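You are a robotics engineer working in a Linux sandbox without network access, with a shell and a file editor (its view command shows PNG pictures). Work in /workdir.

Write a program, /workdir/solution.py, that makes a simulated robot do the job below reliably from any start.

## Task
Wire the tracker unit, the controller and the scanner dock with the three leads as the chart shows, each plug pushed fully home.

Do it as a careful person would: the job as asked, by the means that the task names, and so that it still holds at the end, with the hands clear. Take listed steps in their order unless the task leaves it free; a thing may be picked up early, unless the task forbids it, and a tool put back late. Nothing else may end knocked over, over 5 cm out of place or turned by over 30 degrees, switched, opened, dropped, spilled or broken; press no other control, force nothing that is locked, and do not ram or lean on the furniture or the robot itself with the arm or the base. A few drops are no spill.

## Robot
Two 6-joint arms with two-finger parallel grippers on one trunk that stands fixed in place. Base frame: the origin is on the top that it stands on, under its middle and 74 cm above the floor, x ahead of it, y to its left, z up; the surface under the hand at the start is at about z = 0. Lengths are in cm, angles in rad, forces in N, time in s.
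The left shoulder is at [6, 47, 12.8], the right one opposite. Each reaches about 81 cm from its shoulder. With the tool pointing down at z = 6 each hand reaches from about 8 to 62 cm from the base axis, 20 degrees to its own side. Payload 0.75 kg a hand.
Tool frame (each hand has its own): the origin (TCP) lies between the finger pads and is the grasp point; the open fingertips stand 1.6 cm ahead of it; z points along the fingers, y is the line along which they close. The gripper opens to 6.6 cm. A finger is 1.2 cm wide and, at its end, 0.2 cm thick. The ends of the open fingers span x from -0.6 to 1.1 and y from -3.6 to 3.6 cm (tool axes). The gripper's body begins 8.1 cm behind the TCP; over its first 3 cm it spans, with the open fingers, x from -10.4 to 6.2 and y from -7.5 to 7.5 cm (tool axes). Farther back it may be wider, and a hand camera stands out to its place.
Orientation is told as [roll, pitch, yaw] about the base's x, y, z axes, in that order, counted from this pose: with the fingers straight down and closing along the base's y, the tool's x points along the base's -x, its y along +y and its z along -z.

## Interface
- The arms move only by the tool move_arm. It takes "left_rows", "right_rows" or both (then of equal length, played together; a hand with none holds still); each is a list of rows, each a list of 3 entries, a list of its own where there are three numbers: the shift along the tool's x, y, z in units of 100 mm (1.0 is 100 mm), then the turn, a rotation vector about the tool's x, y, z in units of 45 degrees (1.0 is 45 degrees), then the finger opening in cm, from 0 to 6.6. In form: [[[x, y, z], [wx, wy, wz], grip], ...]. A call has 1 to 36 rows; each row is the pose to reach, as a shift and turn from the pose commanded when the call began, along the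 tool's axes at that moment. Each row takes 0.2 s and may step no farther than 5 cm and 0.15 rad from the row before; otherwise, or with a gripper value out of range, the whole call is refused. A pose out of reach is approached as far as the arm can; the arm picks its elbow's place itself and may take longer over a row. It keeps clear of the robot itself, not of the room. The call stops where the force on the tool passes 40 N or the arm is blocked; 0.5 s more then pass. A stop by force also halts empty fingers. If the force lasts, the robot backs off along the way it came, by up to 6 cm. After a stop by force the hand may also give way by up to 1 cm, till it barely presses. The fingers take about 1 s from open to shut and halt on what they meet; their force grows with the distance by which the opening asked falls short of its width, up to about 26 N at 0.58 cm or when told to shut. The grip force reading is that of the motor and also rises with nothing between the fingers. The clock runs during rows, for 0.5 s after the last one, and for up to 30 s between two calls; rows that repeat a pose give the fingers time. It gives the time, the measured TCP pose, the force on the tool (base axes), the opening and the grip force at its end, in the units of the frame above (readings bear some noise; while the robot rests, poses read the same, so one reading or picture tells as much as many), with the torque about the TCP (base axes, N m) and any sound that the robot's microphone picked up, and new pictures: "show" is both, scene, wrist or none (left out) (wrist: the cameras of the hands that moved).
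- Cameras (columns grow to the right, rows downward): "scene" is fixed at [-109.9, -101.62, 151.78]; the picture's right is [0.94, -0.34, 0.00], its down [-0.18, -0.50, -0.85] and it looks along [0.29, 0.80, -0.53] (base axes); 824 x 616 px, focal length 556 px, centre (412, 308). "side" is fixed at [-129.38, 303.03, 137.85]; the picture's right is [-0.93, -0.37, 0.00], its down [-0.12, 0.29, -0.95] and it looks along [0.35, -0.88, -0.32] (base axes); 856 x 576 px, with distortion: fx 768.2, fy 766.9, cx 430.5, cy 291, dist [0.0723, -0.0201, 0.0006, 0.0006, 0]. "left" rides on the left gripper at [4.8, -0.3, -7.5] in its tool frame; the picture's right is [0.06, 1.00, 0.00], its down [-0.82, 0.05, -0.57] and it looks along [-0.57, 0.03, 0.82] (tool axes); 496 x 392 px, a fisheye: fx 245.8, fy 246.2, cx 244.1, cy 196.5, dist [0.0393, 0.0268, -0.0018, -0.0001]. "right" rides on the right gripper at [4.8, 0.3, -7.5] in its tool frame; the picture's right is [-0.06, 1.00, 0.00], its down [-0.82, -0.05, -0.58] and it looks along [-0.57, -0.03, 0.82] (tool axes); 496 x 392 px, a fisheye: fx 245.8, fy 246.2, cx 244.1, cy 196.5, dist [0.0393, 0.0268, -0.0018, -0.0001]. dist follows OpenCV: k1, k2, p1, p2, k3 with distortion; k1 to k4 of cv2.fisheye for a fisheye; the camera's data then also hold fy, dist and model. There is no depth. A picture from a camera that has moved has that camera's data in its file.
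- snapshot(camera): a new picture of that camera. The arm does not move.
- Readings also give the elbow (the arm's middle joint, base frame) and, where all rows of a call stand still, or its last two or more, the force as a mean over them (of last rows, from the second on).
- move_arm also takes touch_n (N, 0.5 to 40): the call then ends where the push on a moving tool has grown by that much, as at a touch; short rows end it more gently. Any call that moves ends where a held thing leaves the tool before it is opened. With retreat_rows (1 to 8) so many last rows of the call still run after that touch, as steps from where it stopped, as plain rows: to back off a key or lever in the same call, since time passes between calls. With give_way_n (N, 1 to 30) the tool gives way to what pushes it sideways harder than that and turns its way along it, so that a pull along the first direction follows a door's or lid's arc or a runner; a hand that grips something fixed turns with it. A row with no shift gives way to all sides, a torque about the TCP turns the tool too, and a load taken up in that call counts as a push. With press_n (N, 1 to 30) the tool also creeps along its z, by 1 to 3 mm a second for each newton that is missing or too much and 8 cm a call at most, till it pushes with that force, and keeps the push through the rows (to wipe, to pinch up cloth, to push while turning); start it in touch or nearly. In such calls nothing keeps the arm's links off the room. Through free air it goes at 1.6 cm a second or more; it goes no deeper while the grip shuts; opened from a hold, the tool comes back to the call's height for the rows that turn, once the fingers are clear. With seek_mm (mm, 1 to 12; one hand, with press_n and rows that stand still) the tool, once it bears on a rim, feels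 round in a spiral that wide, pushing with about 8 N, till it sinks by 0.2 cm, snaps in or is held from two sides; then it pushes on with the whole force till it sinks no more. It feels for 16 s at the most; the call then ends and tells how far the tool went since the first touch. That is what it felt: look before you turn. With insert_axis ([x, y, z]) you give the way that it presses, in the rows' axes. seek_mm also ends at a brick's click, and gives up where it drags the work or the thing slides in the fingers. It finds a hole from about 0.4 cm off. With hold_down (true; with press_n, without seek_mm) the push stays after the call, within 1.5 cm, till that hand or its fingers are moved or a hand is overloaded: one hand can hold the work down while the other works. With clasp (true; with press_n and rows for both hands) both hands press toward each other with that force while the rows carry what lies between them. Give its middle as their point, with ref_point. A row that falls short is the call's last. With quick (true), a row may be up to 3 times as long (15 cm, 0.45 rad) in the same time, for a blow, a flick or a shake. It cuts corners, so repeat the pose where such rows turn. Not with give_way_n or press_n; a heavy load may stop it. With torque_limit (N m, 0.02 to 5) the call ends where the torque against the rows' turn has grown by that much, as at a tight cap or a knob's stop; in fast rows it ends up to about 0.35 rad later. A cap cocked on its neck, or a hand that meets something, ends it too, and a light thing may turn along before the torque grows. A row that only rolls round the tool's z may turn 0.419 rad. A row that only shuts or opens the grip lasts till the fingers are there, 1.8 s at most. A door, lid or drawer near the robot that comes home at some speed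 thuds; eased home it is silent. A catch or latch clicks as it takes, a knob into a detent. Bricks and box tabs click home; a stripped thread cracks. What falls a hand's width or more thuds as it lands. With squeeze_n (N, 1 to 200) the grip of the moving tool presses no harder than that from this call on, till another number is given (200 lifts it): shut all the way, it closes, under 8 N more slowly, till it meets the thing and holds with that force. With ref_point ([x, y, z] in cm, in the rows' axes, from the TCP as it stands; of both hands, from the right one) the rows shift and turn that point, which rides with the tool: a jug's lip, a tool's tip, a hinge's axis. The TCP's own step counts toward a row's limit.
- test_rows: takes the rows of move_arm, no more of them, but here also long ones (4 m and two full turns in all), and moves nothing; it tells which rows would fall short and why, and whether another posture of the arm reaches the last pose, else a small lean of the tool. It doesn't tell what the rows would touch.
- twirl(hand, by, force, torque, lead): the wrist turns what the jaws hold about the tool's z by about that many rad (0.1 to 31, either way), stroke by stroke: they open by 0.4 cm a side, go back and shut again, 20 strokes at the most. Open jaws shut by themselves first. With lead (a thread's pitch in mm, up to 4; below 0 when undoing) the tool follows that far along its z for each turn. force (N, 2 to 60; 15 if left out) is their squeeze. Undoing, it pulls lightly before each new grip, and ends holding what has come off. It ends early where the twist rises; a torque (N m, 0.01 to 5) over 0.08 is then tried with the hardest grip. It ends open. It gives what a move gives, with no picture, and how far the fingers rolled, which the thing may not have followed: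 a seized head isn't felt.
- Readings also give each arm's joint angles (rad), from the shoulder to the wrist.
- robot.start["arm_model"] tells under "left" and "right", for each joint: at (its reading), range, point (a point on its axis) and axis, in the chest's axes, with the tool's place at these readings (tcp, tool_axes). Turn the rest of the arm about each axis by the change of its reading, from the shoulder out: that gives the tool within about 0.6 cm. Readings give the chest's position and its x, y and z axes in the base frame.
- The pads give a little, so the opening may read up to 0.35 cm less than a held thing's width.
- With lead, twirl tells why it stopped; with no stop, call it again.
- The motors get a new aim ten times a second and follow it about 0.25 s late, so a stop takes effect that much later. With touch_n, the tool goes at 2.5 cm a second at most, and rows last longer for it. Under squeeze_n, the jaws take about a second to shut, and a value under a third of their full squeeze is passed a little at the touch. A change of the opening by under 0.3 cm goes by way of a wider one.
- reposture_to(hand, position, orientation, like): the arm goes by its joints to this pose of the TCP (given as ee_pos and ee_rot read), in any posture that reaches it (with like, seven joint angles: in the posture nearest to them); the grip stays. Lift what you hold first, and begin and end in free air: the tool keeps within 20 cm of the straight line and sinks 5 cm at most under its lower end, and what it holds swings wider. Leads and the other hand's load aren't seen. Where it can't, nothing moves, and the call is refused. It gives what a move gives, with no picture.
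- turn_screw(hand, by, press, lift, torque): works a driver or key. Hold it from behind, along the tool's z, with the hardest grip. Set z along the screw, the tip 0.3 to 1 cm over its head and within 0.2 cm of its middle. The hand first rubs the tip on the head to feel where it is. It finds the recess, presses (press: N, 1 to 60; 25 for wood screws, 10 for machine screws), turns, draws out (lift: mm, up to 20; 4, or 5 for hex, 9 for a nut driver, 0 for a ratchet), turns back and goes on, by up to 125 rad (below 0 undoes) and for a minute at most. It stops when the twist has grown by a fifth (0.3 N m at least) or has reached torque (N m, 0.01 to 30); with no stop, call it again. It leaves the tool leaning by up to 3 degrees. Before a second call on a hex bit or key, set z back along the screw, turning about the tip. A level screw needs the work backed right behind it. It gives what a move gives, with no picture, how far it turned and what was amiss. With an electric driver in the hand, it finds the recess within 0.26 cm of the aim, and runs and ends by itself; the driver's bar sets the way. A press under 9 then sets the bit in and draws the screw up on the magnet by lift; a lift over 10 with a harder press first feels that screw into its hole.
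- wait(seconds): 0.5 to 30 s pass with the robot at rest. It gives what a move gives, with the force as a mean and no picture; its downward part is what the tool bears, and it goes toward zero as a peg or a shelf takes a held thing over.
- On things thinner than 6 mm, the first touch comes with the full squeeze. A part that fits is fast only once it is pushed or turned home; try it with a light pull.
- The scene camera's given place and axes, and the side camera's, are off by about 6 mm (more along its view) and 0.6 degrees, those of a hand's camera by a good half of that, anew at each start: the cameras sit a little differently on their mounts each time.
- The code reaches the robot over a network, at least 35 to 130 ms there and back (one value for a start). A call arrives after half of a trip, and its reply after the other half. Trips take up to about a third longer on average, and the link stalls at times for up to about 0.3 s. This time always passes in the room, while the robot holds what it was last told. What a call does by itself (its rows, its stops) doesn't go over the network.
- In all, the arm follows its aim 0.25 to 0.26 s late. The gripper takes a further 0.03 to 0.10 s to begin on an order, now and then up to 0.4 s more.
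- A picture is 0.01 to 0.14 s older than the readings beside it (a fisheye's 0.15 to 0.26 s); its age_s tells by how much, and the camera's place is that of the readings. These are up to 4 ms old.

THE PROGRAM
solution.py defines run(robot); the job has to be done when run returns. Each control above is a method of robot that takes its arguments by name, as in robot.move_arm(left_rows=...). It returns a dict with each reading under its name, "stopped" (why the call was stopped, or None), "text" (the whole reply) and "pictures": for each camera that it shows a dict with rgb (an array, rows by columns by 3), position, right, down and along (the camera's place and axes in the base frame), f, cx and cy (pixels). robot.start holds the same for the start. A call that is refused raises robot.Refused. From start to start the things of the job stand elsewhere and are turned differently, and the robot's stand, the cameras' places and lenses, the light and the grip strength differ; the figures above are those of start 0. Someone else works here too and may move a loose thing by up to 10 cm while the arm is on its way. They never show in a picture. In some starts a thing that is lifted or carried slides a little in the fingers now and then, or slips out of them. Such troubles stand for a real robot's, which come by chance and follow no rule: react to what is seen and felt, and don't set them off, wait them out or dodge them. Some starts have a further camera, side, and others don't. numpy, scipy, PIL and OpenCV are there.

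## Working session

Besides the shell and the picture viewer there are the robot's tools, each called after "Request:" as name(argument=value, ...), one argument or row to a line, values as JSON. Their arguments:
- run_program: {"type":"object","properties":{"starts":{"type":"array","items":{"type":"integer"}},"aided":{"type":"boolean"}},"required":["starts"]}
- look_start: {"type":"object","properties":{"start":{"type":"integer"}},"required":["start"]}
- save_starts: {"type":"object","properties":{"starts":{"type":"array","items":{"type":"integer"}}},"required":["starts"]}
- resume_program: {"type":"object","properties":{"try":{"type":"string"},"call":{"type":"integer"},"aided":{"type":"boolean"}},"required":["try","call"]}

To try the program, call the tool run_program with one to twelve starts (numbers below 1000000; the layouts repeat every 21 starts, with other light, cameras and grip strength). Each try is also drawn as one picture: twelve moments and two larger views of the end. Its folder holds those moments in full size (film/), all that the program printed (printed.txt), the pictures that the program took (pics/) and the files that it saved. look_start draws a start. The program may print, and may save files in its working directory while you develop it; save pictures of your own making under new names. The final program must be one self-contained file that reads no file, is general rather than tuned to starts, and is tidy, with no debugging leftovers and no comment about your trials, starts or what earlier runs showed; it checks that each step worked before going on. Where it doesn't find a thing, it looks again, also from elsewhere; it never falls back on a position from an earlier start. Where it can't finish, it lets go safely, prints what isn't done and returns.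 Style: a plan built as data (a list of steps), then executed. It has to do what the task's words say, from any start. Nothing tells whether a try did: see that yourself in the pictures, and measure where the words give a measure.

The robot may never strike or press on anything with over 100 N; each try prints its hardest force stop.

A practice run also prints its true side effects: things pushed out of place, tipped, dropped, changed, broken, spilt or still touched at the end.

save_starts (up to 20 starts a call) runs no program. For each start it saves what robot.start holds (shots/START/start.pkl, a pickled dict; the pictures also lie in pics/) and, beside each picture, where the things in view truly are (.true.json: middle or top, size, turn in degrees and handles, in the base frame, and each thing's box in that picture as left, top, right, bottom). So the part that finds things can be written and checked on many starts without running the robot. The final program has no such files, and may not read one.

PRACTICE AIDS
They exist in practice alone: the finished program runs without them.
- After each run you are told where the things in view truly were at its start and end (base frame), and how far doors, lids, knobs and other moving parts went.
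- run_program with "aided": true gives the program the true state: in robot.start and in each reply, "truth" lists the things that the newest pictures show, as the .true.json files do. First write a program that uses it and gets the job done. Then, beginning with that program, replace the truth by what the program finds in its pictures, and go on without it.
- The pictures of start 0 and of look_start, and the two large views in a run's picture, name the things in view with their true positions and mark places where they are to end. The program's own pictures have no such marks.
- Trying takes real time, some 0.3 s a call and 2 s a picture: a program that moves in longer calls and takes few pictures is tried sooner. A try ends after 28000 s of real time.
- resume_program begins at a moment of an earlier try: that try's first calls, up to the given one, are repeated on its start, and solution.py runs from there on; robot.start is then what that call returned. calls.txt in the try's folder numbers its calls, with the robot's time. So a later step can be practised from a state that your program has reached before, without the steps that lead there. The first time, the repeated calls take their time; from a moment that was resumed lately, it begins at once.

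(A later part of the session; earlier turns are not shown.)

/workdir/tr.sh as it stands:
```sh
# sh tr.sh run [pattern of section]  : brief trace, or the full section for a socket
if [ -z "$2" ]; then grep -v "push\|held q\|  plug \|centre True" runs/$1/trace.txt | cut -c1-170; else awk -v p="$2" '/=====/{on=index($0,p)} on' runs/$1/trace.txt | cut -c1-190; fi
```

```bash
cd /workdir; sh tr.sh 025_start32 SENSOR | tail -12; sh tr.sh 025_start62 SENSOR | tail -14;  sh tr.sh 025_start47 "connect SYNC" | tail -14; sh tr.sh 024_start26 "connect SYNC" | tail -14
```

```text
  67  push [ 0.75 10.  ] [[-0.01  0.02]]
  68    SOUND snap
  69   held q 1.00 loc 88 pad [-1.49  0.02 -0.  ] rot [ 5.2  -0.42] tip [ 0.84 -0.07  0.03] [ 2.79 -0.4 ] F [-11.72  -3.86  -1.87] 1.48
  69  push [ 0.95 16.  ] [[-0.01  0.02]]
  71   held q 1.00 loc 80 pad [-1.24  0.02  0.03] rot [ 2.21 -0.07] tip [ 0.97  0.05 -0.03] [ 0.66 -0.53] F [-18.57  -4.4   -1.79] 1.48
  71  push [ 0.95 19.  ] [[-0.01  0.02]]
  73   held q 0.99 loc 83 pad [-0.74  0.03  0.12] rot [ 2.44 -0.03] tip [ 1.01  0.08 -0.07] [ 0.5  -0.59] F [-20.07  -3.7   -3.07] 1.47
  73  push [1.01 0.  ] [[-0.01  0.02]]
  75   held q 0.94 loc 82 pad [-0.63  0.02  0.09] rot [13.46 -0.13] tip [0.84 0.04 0.06] [-4.59 -0.09] F [ 1.07  2.66 -3.16] 1.47
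  77   short 0.05 q 0.99 loc 91 [-0.05 -0.01 -0.06 -0.73 -3.93  0.06]
 477 ===== check SENSOR
 480   short 0.12 q 1.00 loc 158 [-0.12  0.04 -0.04 -0.38 -1.73 -0.34]
  65  push [0.6 7. ] [[0.02 0.09]]
  67   held q 0.97 loc 116 pad [-1.61 -0.   -0.12] rot [ 1.31 -0.07] tip [0.41 0.01 0.07] [ 3.05 -0.14] F [-9.37 -3.88 -2.84] 1.46
  67  push [ 0.71 10.  ] [[0.02 0.09]]
  69   held q 0.96 loc 116 pad [-1.6   0.   -0.12] rot [ 1.31 -0.14] tip [0.5  0.02 0.07] [ 3.2  -0.16] F [-12.88  -3.96  -0.62] 1.46
  69  push [ 0.8 13. ] [[0.02 0.09]]
  70    SOUND snap
  71   held q 0.94 loc 113 pad [-1.6   0.   -0.12] rot [ 1.4  -0.17] tip [0.86 0.01 0.05] [ 3.26 -0.45] F [-16.37  -3.98  -0.34] 1.46
  71  push [ 0.95 16.  ] [[0.02 0.09]]
  73   held q 0.96 loc 110 pad [-1.58  0.   -0.13] rot [ 1.1  -0.31] tip [0.86 0.   0.06] [ 3.04 -0.43] F [-20.08  -6.05  -1.99] 1.46
  73  push [0.86 0.  ] [[0.02 0.09]]
  75   held q 0.93 loc 109 pad [-1.58  0.   -0.14] rot [ 0.16 -0.3 ] tip [0.86 0.01 0.07] [ 1.76 -0.54] F [-0.15 -0.27 -0.27] 1.46
  77   short 0.08 q 1.00 loc 123 [-0.08  0.02  0.08  0.13  1.91 -0.45]
 391 ===== check SENSOR
 393   short 0.04 q 1.00 loc 181 [-0.04  0.03  0.03  0.38  1.44 -0.77]
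 266   held q 1.00 loc 28 pad [-1.59  0.   -0.17] rot [2.85 0.04] tip [ 2.45 -0.08  0.01] [ 1.15 -0.23] F [-13.49  -1.    -6.26] 1.44
 266  push [ 2.75 18.4 ] [[0.04 0.05]]
 268   held q 0.99 loc 30 pad [-1.56  0.   -0.19] rot [3.01 0.03] tip [ 2.64 -0.09  0.02] [ 1.24 -0.22] F [-12.55  -1.85  -8.41] 1.44
 268  push [ 2.94 18.7 ] [[0.04 0.05]]
 270   held q 1.00 loc 31 pad [-1.55  0.   -0.2 ] rot [2.97 0.07] tip [ 2.76 -0.08  0.02] [ 1.21 -0.45] F [-15.96  -1.66  -6.74] 1.44
 270  push [ 3.  21.7] [[0.04 0.05]]
 271    SOUND snap
 272   held q 0.99 loc 30 pad [-1.54  0.   -0.2 ] rot [3.16 0.06] tip [ 2.98 -0.15 -0.07] [ 2.07 -0.03] F [-15.79  -2.97  -9.03] 1.44
 272  push [ 3. 22.] [[0.04 0.05]]
 274   held q 1.00 loc 31 pad [-1.55  0.   -0.2 ] rot [3.22 0.05] tip [ 3.03 -0.15 -0.07] [ 1.96 -0.47] F [-15.6   -2.71  -4.57] 1.44
 274  push [3.03 0.  ] [[0.04 0.05]]
 276   held q 1.00 loc 31 pad [-1.53  0.   -0.21] rot [3.17 0.1 ] tip [ 3.01 -0.14 -0.04] [ 1.7 -0.3] F [ 2.19 -3.3  -3.57] 1.44
 278   short -0.02 q 0.97 loc 47 [ 0.02  0.02  0.01 -0.53  0.77 -0.  ]
 450 ===== connect SYNC () {} t=659
 279   held q 1.00 loc 22 pad [-1.69  0.   -0.12] rot [-1.6   0.32] tip [ 2.49 -0.04 -0.04] [ 1.08 -0.25] F [-14.23  -0.86  -6.94] 1.45
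 279  push [ 2.79 18.1 ] [[0.01 0.12]]
 281   held q 1.00 loc 24 pad [-1.67  0.   -0.14] rot [-1.31  0.27] tip [ 2.61 -0.08 -0.04] [ 1.24 -0.24] F [-14.21  -1.1   -8.18] 1.45
 281  push [ 2.91 21.1 ] [[0.01 0.12]]
 283   held q 1.00 loc 24 pad [-1.64  0.01 -0.15] rot [-0.74  0.17] tip [ 2.82 -0.1  -0.05] [ 1.41 -0.17] F [-15.56  -1.95  -8.05] 1.45
 283  push [ 3.  21.4] [[0.01 0.12]]
 284    SOUND snap
 285   held q 1.00 loc 25 pad [-1.63  0.01 -0.16] rot [-0.59  0.23] tip [ 2.9  -0.09 -0.05] [ 1.65 -0.2 ] F [-14.68  -2.22  -9.54] 1.45
 285  push [ 3.  24.4] [[0.01 0.12]]
 287   held q 1.00 loc 25 pad [-1.62  0.01 -0.16] rot [-0.32 -0.  ] tip [ 2.95 -0.09 -0.04] [ 1.93 -0.16] F [-16.08  -1.59 -13.11] 1.45
 287  push [2.95 0.  ] [[0.01 0.12]]
 289   held q 0.99 loc 25 pad [-1.62  0.01 -0.16] rot [-0.56  0.18] tip [ 2.96 -0.09 -0.05] [ 1.63 -0.05] F [ 4.03 -0.96 -7.02] 1.45
 291   short 0.0 q 1.00 loc 43 [-0.    0.   -0.02 -0.89  0.89 -0.15]
 409 ===== connect SYNC () {} t=614
```

```bash
cd /workdir && ls && cat mk.sh && wc -l src/*.py && ls runs | tail -5
```

```text
__pycache__
ba.py
ba2.py
lib.py
mk.sh
mont.py
old
pics
plugs.py
runs
shape.py
shape2.py
sheet.py
shots
solution.py
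src
start0
t1.py
t10.py
t11.py
t12.py
t13.py
t2.py
t3.py
t4.py
t5.py
t6.py
t7.py
t8.py
t9.py
tr.sh
vis.py
cat src/a_base.py src/b_plug.py src/b_chart.py src/c_hand.py src/d_job.py > solution.py
if [ "$1" != clean ]; then cat src/dbg.py >> solution.py; fi
if [ -n "$2" ]; then cat src/$2.py >> solution.py; fi
python3 -m py_compile solution.py
   489 src/a_base.py
    59 src/b_chart.py
   164 src/b_plug.py
   244 src/c_hand.py
   672 src/d_job.py
    77 src/dbg.py
    49 src/exp1.py
     9 src/exp10.py
     3 src/exp11.py
    24 src/exp2.py
    33 src/exp3.py
    58 src/exp4.py
    67 src/exp5.py
    30 src/exp6.py
    25 src/exp7.py
    17 src/exp8.py
    24 src/exp9.py
  2044 total
025_start39
025_start40
025_start47
025_start48
025_start62
```

```bash
cd /workdir && cat src/a_base.py src/b_plug.py
```

```text
from collections import Counter, deque, namedtuple
from contextlib import contextmanager
from functools import lru_cache
from itertools import combinations, islice, product

import cv2
import numpy as np
from scipy.ndimage import map_coordinates
from scipy.optimize import linear_sum_assignment
from scipy.spatial.transform import Rotation

# Lengths are in cm and angles in rad. Poses are 4 x 4 matrices. Units, sockets and plugs have
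# their x along the way of insertion and their z up.

UNITS = {  # width, depth, spacing of the sockets, sockets from left to right with their kind
    "tracker unit": (16.0, 12.0, 7.5, (("SYNC", "jack"), ("DATA", "usb"))),
    "controller": (30.0, 15.0, 7.0, (("NETWORK", "usb"), ("CAMERA", "usb"),
                                     ("LAMP", "barrel"), ("SENSOR", "barrel"))),
    "scanner dock": (16.0, 12.0, 7.5, (("POWER", "barrel"), ("TRIGGER", "jack"))),
}
UNIT_HEIGHT = 10.0
SOCKET_HEIGHT = 5.0
BEZEL = 2.6
HOLES = {"jack": (0.36, 0.36), "barrel": (0.32, 0.32), "usb": (0.665, 0.465)}  # half sizes

# The outline of a shut finger in the tool's axes, as the hand camera sees it.
TIP_REAR, TIP_FRONT = np.array([0.82, 0.04, 1.64]), np.array([-0.145, -0.02, 1.48])
ROOT_FRONT, ROOT_REAR = np.array([-2.86, 0.75, -5.99]), np.array([1.92, 2.58, -3.98])
FINGER_OUTLINE = np.array([
    ROOT_REAR, TIP_REAR, TIP_FRONT, ROOT_FRONT, [-2.4, 0.8, -9.0], [1.95, 2.45, -8.5],
    [1.95, 2.35, -7.15], [1.86, 2.45, -6.0], [2.27, 2.47, -5.75], [2.44, 2.42, -4.55],
    [2.42, 2.0, -4.35]])
WIDE_OPEN = 6.6
SAFE_HEIGHT = 14.0
PLAY = np.array([0.0055, 0.009, 0.0075, 0.002, 0.0025, 0.0035])  # dead band of each joint
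STIFFNESS = np.array([68.0, 220.0, 220.0, 65.0, 160.0, 16.0]) * 100  # of each joint, N cm / rad
GREATEST_STRAIN = 0.125  # a joint that lags much more than this counts as blocked
TOUCH = 7.5  # N; an upward force above this is more than the joints' friction
FINGERS_DOWN = np.diag([-1.0, 1.0, -1.0])


class Trouble(Exception):
    """A step has not worked."""


@contextmanager
def reported(what):
    """Prints a trouble and goes on."""
    try:
        yield
    except Trouble as trouble:
        print(f"{what}: {trouble}")


# ---------------------------------------------------------------------------------- geometry

def pose(position=(0, 0, 0), rotation=None):
    T = np.eye(4)
    T[:3, 3] = position
    if rotation is not None:
        T[:3, :3] = rotation
    return T


def euler(roll, pitch, yaw):
    return Rotation.from_euler("xyz", [roll, pitch, yaw]).as_matrix()


def tool_pose(position, roll=0.0, pitch=0.0, yaw=0.0):
    return pose(position, euler(roll, pitch, yaw) @ FINGERS_DOWN)


def flat_pose(x, y, yaw, z=0.0):
    return pose((x, y, z), euler(0, 0, yaw))


def inverse(T):
    return pose(-T[:3, :3].T @ T[:3, 3], T[:3, :3].T)


def place(T, points):
    return np.asarray(points, float) @ T[:3, :3].T + T[:3, 3]


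def nudged(T, twist):
    """T shifted by twist[:3] and turned about its own origin by twist[3:], in the outer axes."""
    twist = np.asarray(twist, float)
    return pose(T[:3, 3] + twist[:3], cv2.Rodrigues(twist[3:])[0] @ T[:3, :3])


def shifted(T, shift):
    return pose(T[:3, 3] + shift, T[:3, :3])


def twist_between(A, B):
    turn = Rotation.from_matrix(B[:3, :3] @ A[:3, :3].T).as_rotvec()
    return np.r_[B[:3, 3] - A[:3, 3], turn]


def apart(A, B):
    """One measure for how far poses differ in place and in turn."""
    return np.sqrt(np.sum(((A - B) * [14, 14, 14, 1]) ** 2, (-2, -1)))


def distance(A, B):
    """How far two poses lie apart over the table."""
    return np.linalg.norm(A[:2, 3] - B[:2, 3])


def line(A, B, step, turn=0.1):
    """Evenly spaced poses after A up to B."""
    twist = twist_between(A, B)
    count = int(max(np.linalg.norm(twist[:3]) / step, np.linalg.norm(twist[3:]) / turn)) + 1
    return [nudged(A, twist * k / count) for k in range(1, count + 1)]


def lean_of(T):
    """Roll, pitch and yaw of a tool's pose."""
    return Rotation.from_matrix(T[:3, :3] @ FINGERS_DOWN).as_euler("xyz")


def heading(T):
    return np.arctan2(T[1, 0], T[0, 0])


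def wrapped(angle):
    return (angle + np.pi) % (2 * np.pi) - np.pi


def unit_vectors(v):
    return v / (np.linalg.norm(v, axis=-1, keepdims=True) + 1e-12)


def robust_fit(residuals, x, prior, scale, rounds=3):
    """Gauss-Newton with a Cauchy loss on residuals(x) and a plain square loss on prior(x)."""
    x = np.array(x, float)

    def stacked(v):
        return np.r_[residuals(v), prior(v)]

    for _ in range(rounds):
        r = stacked(x)
        J = np.stack([(stacked(x + step) - r) / 1e-5 for step in 1e-5 * np.eye(len(x))], 1)
        weight = 1 / np.sqrt(1 + (r / scale) ** 2)
        weight[len(r) - len(prior(x)):] = 1
        x -= np.linalg.lstsq(J * weight[:, None], r * weight, rcond=None)[0]
    return x


# ---------------------------------------------------------------------------------- pictures

class View:
    """A fisheye picture of a hand camera, with the pose of the tool when it was taken."""

    def __init__(self, picture, read, gap):
        self.rgb = np.ascontiguousarray(picture["rgb"])
        self.smooth = cv2.GaussianBlur(self.rgb.astype(np.float32), (0, 0), 0.5)
        self.focal = np.array([picture["f"], picture["fy"]], float)
        self.centre = np.array([picture["cx"], picture["cy"]], float)
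        self.dist = np.array(picture["dist"], float)
        axes = np.array([picture["right"], picture["down"], picture["along"]], float).T
        camera = pose(picture["position"], Rotation.from_matrix(axes).as_matrix())
        self.mount = inverse(read) @ camera
        self.read, self.tool, self.gap = read, read, gap
        self.hidden = None

    @property
    def camera(self):
        return self.tool @ self.mount

    def _stretch(self, angle):
        a, k = np.minimum(angle ** 2, 2.5), self.dist
        return 1 + a * (k[0] + a * (k[1] + a * (k[2] + a * k[3])))

    def project(self, points, camera=None):
        camera = self.camera if camera is None else camera
        q = (np.asarray(points, float) - camera[:3, 3]) @ camera[:3, :3]
        r = np.hypot(q[..., 0], q[..., 1]) + 1e-12
        angle = np.arctan2(r, q[..., 2])
        return q[..., :2] * (angle * self._stretch(angle) / r)[..., None] * self.focal + self.centre

    def rays(self, pixels):
        m = (np.asarray(pixels, float) - self.centre) / self.focal
        angle = r = np.linalg.norm(m, axis=-1) + 1e-12
        for _ in range(12):
            angle = r / self._stretch(angle)
        local = np.concatenate([m * (np.sin(angle) / r)[..., None], np.cos(angle)[..., None]], -1)
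        return local @ self.camera[:3, :3].T

    def at_height(self, pixels, z):
        rays, origin = self.rays(pixels), self.camera[:3, 3]
        return origin + rays * ((z - origin[2]) / np.minimum(rays[..., 2], -0.02))[..., None]

    def mask_fingers(self):
        """Marks the pixels that show the fingers or lie outside the lens' circle."""
        mask = np.zeros(self.rgb.shape[:2], np.uint8)
        steps = np.linspace(0, 1, 8, endpoint=False)[:, None, None]
        outline = FINGER_OUTLINE + steps * (np.roll(FINGER_OUTLINE, -1, 0) - FINGER_OUTLINE)
        outline = outline.transpose(1, 0, 2).reshape(-1, 3) + [0, self.gap / 2, 0]
        for side in (1, -1):
            pixels = self.project(outline * [1, side, 1], self.mount)
            cv2.fillPoly(mask, [np.round(pixels).astype(np.int32)], 1)
        rows, columns = np.indices(mask.shape)
        mask[np.hypot(columns - self.centre[0], rows - self.centre[1]) > 280] = 1
        self.hidden = cv2.dilate(mask, np.ones((7, 7), np.uint8)) > 0

    def shows(self, pixels, hidden=None):
        hidden = self.hidden if hidden is None else hidden
        limit = np.array(hidden.shape[::-1]) - 1
        spot = np.clip(np.round(pixels), 0, limit).astype(int)
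        inside = np.all((pixels > 3) & (pixels < limit - 3), -1)
        return inside & ~hidden[spot[..., 1], spot[..., 0]]


def sample(image, pixels):
    return map_coordinates(image, [pixels[..., 1], pixels[..., 0]], order=1, mode="nearest")


def trace_edges(image, pixels, normals, reach):
    """The places near the pixels where the image falls fastest along the normals, and how fast."""
    offsets = np.arange(-reach - 1, reach + 1.01, 0.5)
    line = pixels[:, None] + normals[:, None] * offsets[:, None]
    sideways = (normals[:, ::-1] * [1, -1])[:, None]
    profile = sum(sample(image, line + k * sideways) for k in (-1, 0, 1)) / 3
    fall, offsets = profile[:, :-2] - profile[:, 2:], offsets[1:-1]
    best = np.clip(np.argmax(fall * np.exp(-0.5 * (offsets / reach) ** 2), 1), 1, len(offsets) - 2)
    before, peak, after = (fall[np.arange(len(best)), best + k] for k in (-1, 0, 1))
    fine = np.clip(0.5 * (before - after) / np.minimum(before - 2 * peak + after, -1e-6), -1, 1)
    return pixels + normals * (offsets[best] + 0.5 * fine)[:, None], peak


def image_normals(view, points, tangents, outward, camera=None):
    """The pixels of points on edges, and the edges' normals in the picture, turned outward."""
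    pixels = view.project(points, camera)
    along = unit_vectors(view.project(points + 0.01 * tangents, camera) - pixels)
    normals = along[:, ::-1] * [1, -1]
    away = view.project(points + 0.01 * outward, camera) - pixels
    return pixels, normals * np.where(np.sum(normals * away, 1) < 0, -1, 1)[:, None]


def calibrate_mount(views):
    """The camera's true pose on its hand, from the outline of the fingers."""
    parts = ((ROOT_REAR, TIP_REAR, np.linspace(0.3, 0.96, 14), (0, 1, 0)),
             (TIP_REAR, TIP_FRONT, (0.25, 0.5, 0.75), (0, -1, 0)),
             (TIP_FRONT, ROOT_FRONT, np.linspace(0.03, 0.75, 14), (0, -1, 0)))
    edge = np.array([(a + (b - a) * t, b - a, out) for a, b, ts, out in parts for t in ts])
    edge[:, 0, 1] += views[0].gap / 2
    points, tangents, outward = np.r_[edge, edge * [1, -1, 1]].transpose(1, 0, 2)
    view, lights = views[0], np.minimum([v.smooth.max(2) for v in views], 130)
    darkness, brightest = -lights.mean(0), lights.max(0)
    _, normals = image_normals(view, points, tangents, outward, view.mount)
    shifts = np.array(list(product(*(np.arange(-span, span + 0.01, 0.1) for span in (0.9, 0.9, 1.4)))))
    pixels = view.project(points - shifts[:, None], view.mount)
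    contrast = sample(brightest, pixels + 3 * normals) - sample(brightest, pixels - 3 * normals)
    x = np.r_[shifts[np.argmax(contrast.sum(1))], 0, 0, 0]
    for reach in (5, 3, 2, 2):
        pixels, normals = image_normals(view, points, tangents, outward, nudged(view.mount, x))
        found, strength = trace_edges(darkness, pixels, normals, reach)

        def residuals(v):
            off = view.project(points, nudged(view.mount, v)) - found
            return np.sum(off * normals, 1)[strength > 4] / 0.3

        x = robust_fit(residuals, x, lambda v: v / [0.5, 0.5, 0.8, 0.004, 0.004, 0.004], reach / 2)
    return nudged(view.mount, x)


# ------------------------------------------------------------------------------------- units

def socket_offsets(unit):
    _, _, spacing, sockets = UNITS[unit]
    return spacing * ((len(sockets) - 1) / 2 - np.arange(len(sockets)))


def face_edges(unit):
    """Points on the edges of a unit's face: x, y, z, the way to the darker side, a weight."""
    width, _, _, sockets = UNITS[unit]
    rows = [(0.12, y, 0.19, 0, 1, 0.5) for y in np.linspace(-0.46, 0.46, int(1.5 * width)) * width]

    def rectangle(y, a, b, steps, way):
        for t in steps:
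            for s in (1, -1):
                rows.append((0, y + s * a, SOCKET_HEIGHT + t * b, s * way, 0, 1))
                rows.append((0, y + t * a, SOCKET_HEIGHT + s * b, 0, s * way, 1))

    for y, (_, kind) in zip(socket_offsets(unit), sockets):
        rectangle(y, BEZEL / 2, BEZEL / 2, np.linspace(-0.8, 0.8, 7), 1)
        a, b = HOLES[kind]
        if kind == "usb":
            rectangle(y, a, b, (-0.5, 0, 0.5), -1)
        else:
            rows += [(0, y + a * np.cos(t), SOCKET_HEIGHT + b * np.sin(t), -np.cos(t), -np.sin(t), 1)
                     for t in np.arange(8) * np.pi / 4]
    return np.array(rows, float)


FACE_EDGES = {unit: face_edges(unit) for unit in UNITS}


def find_bezels(view):
    """The light squares with a dark hole: (pixel, whether the hole is round)."""
    gray = view.smooth.min(2)
    groups = []
    for level in range(30, 240, 7):
        contours, tree = cv2.findContours((gray > level).astype(np.uint8), cv2.RETR_CCOMP,
                                          cv2.CHAIN_APPROX_NONE)
        for i, contour in enumerate(contours):
            area = cv2.contourArea(contour)
            if tree[0, i, 3] >= 0 or tree[0, i, 2] < 0 or not 80 < area < 9000:
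                continue
            hole = max((contours[j] for j in np.flatnonzero(tree[0, :, 3] == i)), key=cv2.contourArea)
            share = cv2.contourArea(hole) / area
            hull = cv2.convexHull(contour)
            quad = cv2.approxPolyDP(hull, 0.05 * cv2.arcLength(hull, True), True)
            middle = hole[:, 0].mean(0)
            if (0.02 < share < 0.4 and area > 0.92 * cv2.contourArea(hull) and len(quad) == 4
                    and cv2.contourArea(quad) > 0.82 * area
                    and np.linalg.norm(middle - quad[:, 0].mean(0)) < 0.12 * np.sqrt(area)):
                group = next((g for g in groups if np.linalg.norm(g[0][0] - middle) < 4), None)
                if group is None:
                    groups.append(group := [])
                group.append((middle, share < 0.185))
    return [group[len(group) // 2] for group in groups if len(group) > 1]


def bezels_by_unit(view):
    """The bezels in a picture, sorted by the colour around them: (place, pixel, round hole)."""
    marks = {unit: [] for unit in UNITS}
    for pixel, is_round in find_bezels(view):
        spot = view.at_height(pixel, SOCKET_HEIGHT)
        below = view.project(spot + [[0, y, z] for y in (-1, 0, 1) for z in (-2.2, -2.8)])
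        bezel = view.project(spot + [[0, y, z] for y in (-0.95, 0.95) for z in (-0.5, 0, 0.5)])
        red, green = (np.median(sample(view.smooth[..., c], below)) for c in range(2))
        light = np.median(sample(view.smooth[..., 1], bezel))
        if green < 0.75 * light and spot[0] < 45:
            unit = ("tracker unit" if red > 1.8 * green + 10 else
                    "controller" if green > 0.365 * light else "scanner dock")
            marks[unit].append((spot, pixel, is_round))
    return marks


def match_unit(unit, marks):
    """The unit's pose, as one picture has it, if that shows a bezel for each of its sockets."""
    offsets, kinds = socket_offsets(unit), [kind != "usb" for _, kind in UNITS[unit][3]]
    for row in combinations(sorted(marks, key=lambda mark: -mark[0][1]), len(offsets)):
        spots = np.array([spot[:2] for spot, _, _ in row])
        steps = -np.diff(spots, axis=0) / UNITS[unit][2]
        across = steps.mean(0)
        if (np.abs(steps - across).max() < 0.2 and 0.72 < across[1] < 1.3 and abs(across[0]) < 0.6
< truncated lines 350-367 >
...           return self.units[unit] @ pose((0, y, SOCKET_HEIGHT))

    def clearance(self, poses, points):
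        """The least distance from the units and their plugs to points that ride on these poses;
        below zero inside them."""
        world = np.concatenate([place(T, points) for T in poses])
        boxes = [(self.socket(name), (-2.7, 0, 0), (2.7, 0.9, 0.9)) for name in self.plugged]
        for unit, (width, depth, _, _) in UNITS.items():
            boxes.append((self.units[unit], (depth / 2, 0, 0), (depth / 2, width / 2, UNIT_HEIGHT)))
        out = np.array([np.abs(place(inverse(T), world) - middle) - half for T, middle, half in boxes])
        return np.min(np.linalg.norm(np.maximum(out, 0), axis=2) + np.minimum(out.max(2), 0))

    def survey(self, views_by_hand):
        """Finds the units, and the true tool pose of each view, from all the views together."""
        views = [view for group in views_by_hand for view in group]
        for view in views:
            view.tool = view.read
        marks = [bezels_by_unit(view) for view in views]
        guesses, pairs = [], []
        for unit in UNITS:
            matches = [(view, match_unit(unit, own[unit])) for view, own in zip(views, marks)]
            matches = [(view, *match) for view, match in matches if match]
            if not matches:
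                raise Trouble(f"the {unit} is not found")
            guesses.append(np.median([guess for _, guess, _ in matches], 0))
            pairs += [(unit, point, view, pixel) for view, _, row in matches for point, pixel in row]

        def unpack(x):
            self.units = {unit: flat_pose(*x[3 * k:3 * k + 3]) for k, unit in enumerate(UNITS)}
            for view, error in zip(views, x[9:].reshape(-1, 6)):
                view.tool = nudged(view.read, error)

        def prior(x):
            rows, ends = [], np.cumsum([len(group) for group in views_by_hand])[:-1]
            for own in np.split(x[9:].reshape(-1, 6), ends):
                rows += [own / ([0.8] * 3 + [0.1] * 3), np.diff(own, axis=0) / ([0.3] * 3 + [0.015] * 3)]
            return np.concatenate(rows).ravel()

        def misses(v):
            unpack(v)
            return np.ravel([view.project(place(self.units[unit], point)) - pixel
                             for unit, point, view, pixel in pairs])

        def misfits(v):
            unpack(v)
            return np.concatenate([self._misfit(view, own) for view, own in zip(views, edges)])

        x = robust_fit(misses, np.r_[np.ravel(guesses), np.zeros(6 * len(views))], prior, 10, rounds=5)
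        for scale in (3, 1):
            unpack(x)
            pairs = [(unit, (0, y, SOCKET_HEIGHT), view, pixel)
                     for view, own in zip(views, marks) for unit in UNITS for _, pixel, _ in own[unit]
                     for y in socket_offsets(unit)
                     if np.linalg.norm(view.at_height(pixel, SOCKET_HEIGHT)
                                       - place(self.units[unit], (0, y, SOCKET_HEIGHT))) < 2.5]
            x = robust_fit(misses, x, prior, scale)
        for reach in (4, 3, 2):
            unpack(x)
            edges = [self._match_edges(view, reach) for view in views]
            x = robust_fit(misfits, x, prior, reach / 2)
        agreeing = np.concatenate([own[0] for own in edges])[np.abs(misfits(x)) < 2]
        for k, unit in enumerate(UNITS):
            if np.sum(agreeing == k) < 0.9 * len(FACE_EDGES[unit]) or np.abs(prior(x)).max() > 4:
                raise Trouble(f"the {unit} is not seen clearly")

    def _face_points(self):
        return np.concatenate([place(self.units[unit], FACE_EDGES[unit][:, :3]) for unit in UNITS])

    def _visible_edges(self, view, hidden=None):
        table = np.concatenate(list(FACE_EDGES.values()))
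        owner = np.concatenate([[k] * len(FACE_EDGES[unit]) for k, unit in enumerate(UNITS)])
        turn = np.array([self.units[unit][:3, :3] for unit in UNITS])[owner]
        darker = np.einsum("nij,nj->ni", turn[:, :, 1:], table[:, 3:5])
        points = self._face_points()
        pixels, normals = image_normals(view, points, np.cross(darker, turn[:, :, 0]), darker)
        sight = points - view.camera[:3, 3]
        distance = np.linalg.norm(sight, axis=1)
        facing = np.sum(sight * turn[:, :, 0], 1) / distance
        keep = np.flatnonzero(view.shows(pixels, hidden) & (facing > 0.3) & (distance < 90 * facing))
        return owner[keep], keep, pixels[keep], normals[keep], table[keep, 5]

    def _match_edges(self, view, reach, hidden=None):
        owner, index, pixels, normals, weight = self._visible_edges(view, hidden)
        found, strength = trace_edges(view.smooth.min(2), pixels, normals, reach)
        return [column[strength > 5] for column in (owner, index, found, normals, weight)]

    def _misfit(self, view, edges):
        _, index, found, normals, weight = edges
        return np.sum((view.project(self._face_points()[index]) - found) * normals, 1) * weight / 0.25

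    def locate(self, view, spread, hidden=None):
        """Corrects view.tool by the units in the picture; returns how many edge points agree."""
        guess, x = view.tool, np.zeros(6)
        _, _, pixels, normals, weight = self._visible_edges(view, hidden)
        if len(pixels) < 15:
            return 0
        gray = view.smooth.min(2)
        shifts = np.stack(np.meshgrid(*[np.arange(-14, 15.0)] * 2), -1).reshape(-1, 1, 2)
        fall = sample(gray, pixels + shifts - 1.5 * normals) - sample(gray, pixels + shifts + 1.5 * normals)
        score = np.clip(fall, -25, 25) @ weight * np.exp(-np.sum(shifts[:, 0] ** 2, 1) / 1500)
        goal, points = pixels + shifts[np.argmax(score)], self._face_points()[self._visible_edges(view, hidden)[1]]

        def misses(v):
            view.tool = nudged(guess, v)
            return np.ravel(view.project(points) - goal) / 5

        x = robust_fit(misses, x, lambda v: v / spread, 10)
        for reach in (5, 3, 2, 2):
            view.tool = nudged(guess, x)
            edges = self._match_edges(view, reach, hidden)

            def misfits(v):
                view.tool = nudged(guess, v)
                return self._misfit(view, edges)

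            x = robust_fit(misfits, x, lambda v: v / spread, reach / 2)
        good = int(np.sum(np.abs(misfits(x)) < 2.5))
        if good < max(15, 0.4 * len(pixels)) or np.abs(x / spread).max() > 5:
            view.tool = guess
            return 0
        return good


# ------------------------------------------------------------------------------------- plugs

def rings(*profile):
    """Points on a body of revolution about x, from (x, radius) pairs."""
    angles = np.arange(32) * np.pi / 16
    return np.array([(x, r * np.cos(a), r * np.sin(a)) for x, r in profile for a in angles])


def chamfered(*profile):
    """Corners of a bar along x, from (x, half width, half height, chamfer) sections."""
    return np.array([(x, sy * (w - c * k), sz * (h - c * (1 - k))) for x, w, h, c in profile
                     for sy in (1, -1) for sz in (1, -1) for k in (0, 1)])


# A plug's origin is the middle of the front of its body, which lies on the socket when home.
ROUND_BODY = rings((0, 0.756), (-0.6, 0.803), (-2.24, 0.81), (-2.8, 0.76), (-3.095, 0.57))
SQUARE_BODY = chamfered((0, 0.87, 0.785, 0.23), (-0.025, 0.895, 0.81, 0.23),
                        (-2.8, 0.895, 0.81, 0.23), (-3.005, 0.685, 0.6, 0.23))
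ROUND_BOOT, SQUARE_BOOT = rings((-3.095, 0.417), (-4.17, 0.29)), rings((-3.005, 0.432), (-4.2, 0.292))
CABLE_END = rings((-4.25, 0.3), (-5.5, 0.3))
Lead = namedtuple("Lead", "kind tints body boot pin length rise")
LEADS = {  # tints: the mixes of red, green and blue in which the lead stands out
    "blue": Lead("usb", np.float32([(-0.7, -0.3, 1)]), SQUARE_BODY, SQUARE_BOOT,
                 chamfered((0, 0.6, 0.39, 0), (1.2, 0.6, 0.39, 0)), 1.2, 0.0),
    "green": Lead("barrel", np.float32([(-0.7, 1, -0.3)]), ROUND_BODY, ROUND_BOOT,
                  rings((0, 0.28), (0.95, 0.28)), 0.95, 0.08),
    "yellow": Lead("jack", np.float32([(0, 1, -1), (1, 0, -1)]), ROUND_BODY, ROUND_BOOT,
                   rings((0, 0.32), (3.0, 0.32)), 3.0, 0.08),
}
COLOUR_FOR = {name: colour for *_, sockets in UNITS.values() for name, kind in sockets
              for colour, lead in LEADS.items() if lead.kind == kind}
MIDDLE = pose((-1.5, 0, 0))
PLUG_RADIUS = 0.8


def covered(view, T, *parts, margin=2):
    """The pixels that these convex parts of a plug cover."""
    mask = np.zeros(view.hidden.shape, np.uint8)
    for part in parts:
        hull = cv2.convexHull(np.round(view.project(place(T, part))).astype(np.int32))
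        cv2.fillConvexPoly(mask, hull, 1)
    return cv2.dilate(mask, np.ones((2 * margin + 1,) * 2, np.uint8)) > 0


def silhouette(view, T, body, count=80):
    """Points along the outline of a convex part, with their pixels and outward normals."""
    pixels = view.project(place(T, body))
    corners = cv2.convexHull(pixels.astype(np.float32), returnPoints=False)[:, 0]
    following = np.roll(corners, -1)
    sides = pixels[following] - pixels[corners]
    run = np.r_[0, np.cumsum(np.linalg.norm(sides, axis=1))]
    where = np.interp(np.linspace(0, run[-1], count, endpoint=False), run, np.arange(len(run)))
    k, share = where.astype(int), (where % 1)[:, None]
    points = body[corners[k]] * (1 - share) + body[following[k]] * share
    spots = pixels[corners[k]] + sides[k] * share
    normals = unit_vectors(sides[k, ::-1] * [1, -1])
    normals *= np.sign(np.sum(normals * (spots - pixels.mean(0)), 1))[:, None]
    return points, spots, normals


def likeness(rgb, colour):
    """From 0 to 1, how much each pixel has the lead's colour, whatever the light."""
    amount = np.min(rgb @ LEADS[colour].tints.T, -1)
    return np.clip(np.minimum(amount / (rgb.max(-1) + 8) / 0.45, amount / 40) * 2 - 1, 0, 1)


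def fit_plug(view, colour, guess, spread, pinched=False):
    """Fits a plug to its outline. spread tells how sure the guess is, along and about the plug's
    own axes. Returns the pose and the share of the outline that agrees with it."""
    lead = LEADS[colour]
    hidden = np.zeros_like(view.hidden) if pinched else view.hidden
    coarse, fine = 100 * likeness(view.smooth, colour), view.smooth @ lead.tints[0]
    darkness, x = -view.smooth.max(2), np.zeros(6)

    def moved(v):
        return guess @ MIDDLE @ nudged(np.eye(4), v) @ inverse(MIDDLE)

    def edges(part, count, image, behind, reach):
        points, pixels, normals = silhouette(view, moved(x), part, count)
        seen = view.shows(pixels, hidden | behind)
        found, strength = trace_edges(image, pixels, normals, reach)
        weight = np.clip(strength / (np.percentile(strength, 70) + 1), 0, 1) * (strength > 3)
        if pinched and reach < 3:  # the fingers shade the middle of the body
            weight *= np.where(np.abs(points[:, 0] + 1.4) < 0.9, 0.25, 1)
        return [column[seen] for column in (points, found, normals, weight)]

    def offsets(v):
        return np.sum((view.project(place(moved(v), points)) - found) * normals, 1)

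    for reach in (16, 12, 8, 5, 3, 2, 1.5, 1.5):
        parts = [edges(lead.body, 80, coarse if reach > 2 else fine, covered(view, moved(x), lead.boot), reach)]
        if reach < 4:
            from_behind = place(inverse(moved(x)), view.camera[:3, 3])[0] < -3.3
            behind = covered(view, moved(x), CABLE_END, *([] if from_behind else [lead.body]), margin=0)
            parts.append(edges(lead.boot, 36, darkness, behind, reach))
        points, found, normals, weight = (np.concatenate(column) for column in zip(*parts))
        if np.count_nonzero(weight) < 20:
            return guess, 0.0
        x = robust_fit(lambda v: offsets(v) * weight / 0.4, x, lambda v: v / spread * max(1, reach / 2), reach)
    return moved(x), np.sum((np.abs(offsets(x)) < 1.0) & (weight > 0.05)) / max(len(points), 70)


CELL = 0.25
TABLE = np.stack(np.meshgrid(np.arange(-10, 42, CELL), np.arange(-62, 62, CELL), [PLUG_RADIUS],
                             indexing="ij"), -1)[:, :, 0]
ON_TABLE = np.array([0.5, 0.5, 0.15, 0.02, 0.05, 0.1])


def from_above(view, hidden):
    """The pixel of each cell of the table, and whether the picture shows it steeply enough."""
    pixels = view.project(TABLE)
    steep = np.linalg.norm(TABLE - view.camera[:3, 3], axis=-1) < 2.1 * view.camera[2, 3]
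    return pixels, view.shows(pixels, hidden) & steep


def on_table(image, points):
    """The values of a map of the table at these places."""
    return sample(image, (points[..., 1::-1] - TABLE[0, 0, 1::-1]) / CELL)


def cable_pieces(image):
    """Poses, about a centimetre apart, along the thin lines in a map of the table."""
    cells, pieces = TABLE[image > 0.5][:, :2], []
    for cell in cells:
        near = cells[np.linalg.norm(cells - cell, axis=1) < 1.6]
        middle = near.mean(0)
        if len(near) > 12 and all(np.linalg.norm(middle - T[:2, 3]) > 1 for T in pieces):
            _, (length, width), (way, _) = np.linalg.svd(near - middle, full_matrices=False)
            if width < 0.33 * length:
                pieces.append(flat_pose(*middle, np.arctan2(way[1], way[0]), PLUG_RADIUS))
    return pieces


def find_plugs(view, colour, hidden):
    """The plugs of a colour that lie on the table, as (pose, agreeing share of the outline)."""
    amount, light = likeness(view.smooth, colour) * ~hidden, view.smooth.max(2)
    pixels, shown = from_above(view, hidden)
    blobs = cv2.GaussianBlur(sample(amount, pixels) * shown, (0, 0), 0.7 / CELL)
    peaks = (blobs > 0.42) & (blobs == cv2.dilate(blobs, np.ones((19, 19), np.uint8)))
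    body = [(x, y, 0) for x in np.linspace(-2.7, -0.3, 5) for y in (-0.45, 0, 0.45)]
    around = [(x, y, 0) for x in (-2.7, -1.5, -0.3) for y in (-1.4, 1.4)] + [(0.6, 0, 0), (1.2, 0, 0)]
    boot, cable = [(-3.55, 0, 0), (-3.9, 0, 0)], [(-4.7, 0, 0), (-5.1, 0, -0.1)]
    plugs = []
    for spot in TABLE[peaks]:
        guesses = [flat_pose(spot[0] + dx, spot[1] + dy, yaw, PLUG_RADIUS) @ inverse(MIDDLE)
                   for dx in (-0.5, 0, 0.5) for dy in (-0.5, 0, 0.5) for yaw in np.arange(32) * np.pi / 16]

        def seen(image, points, poses):
            return sample(image, view.project([place(T, points) for T in poses])).mean(1)

        def score(poses):
            dark = 1 - seen(light, boot, poses) / (seen(light, around, poses) + 1)
            return (2 * seen(amount, body, poses) - seen(amount, around, poses)
                    + 0.7 * dark + 0.5 * seen(amount, cable, poses))

        first = guesses[np.argmax(score(guesses))]
        turned = first @ MIDDLE @ flat_pose(0, 0, np.pi) @ inverse(MIDDLE)
        fits = [fit_plug(view, colour, guess, ON_TABLE) for guess in (first, turned)]
        best = max(fits, key=lambda fit: fit[1] + score([fit[0]])[0])
        if best[1] > 0.5 and score([best[0]])[0] > 1.2:
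            plugs.append(best)
    return plugs
```

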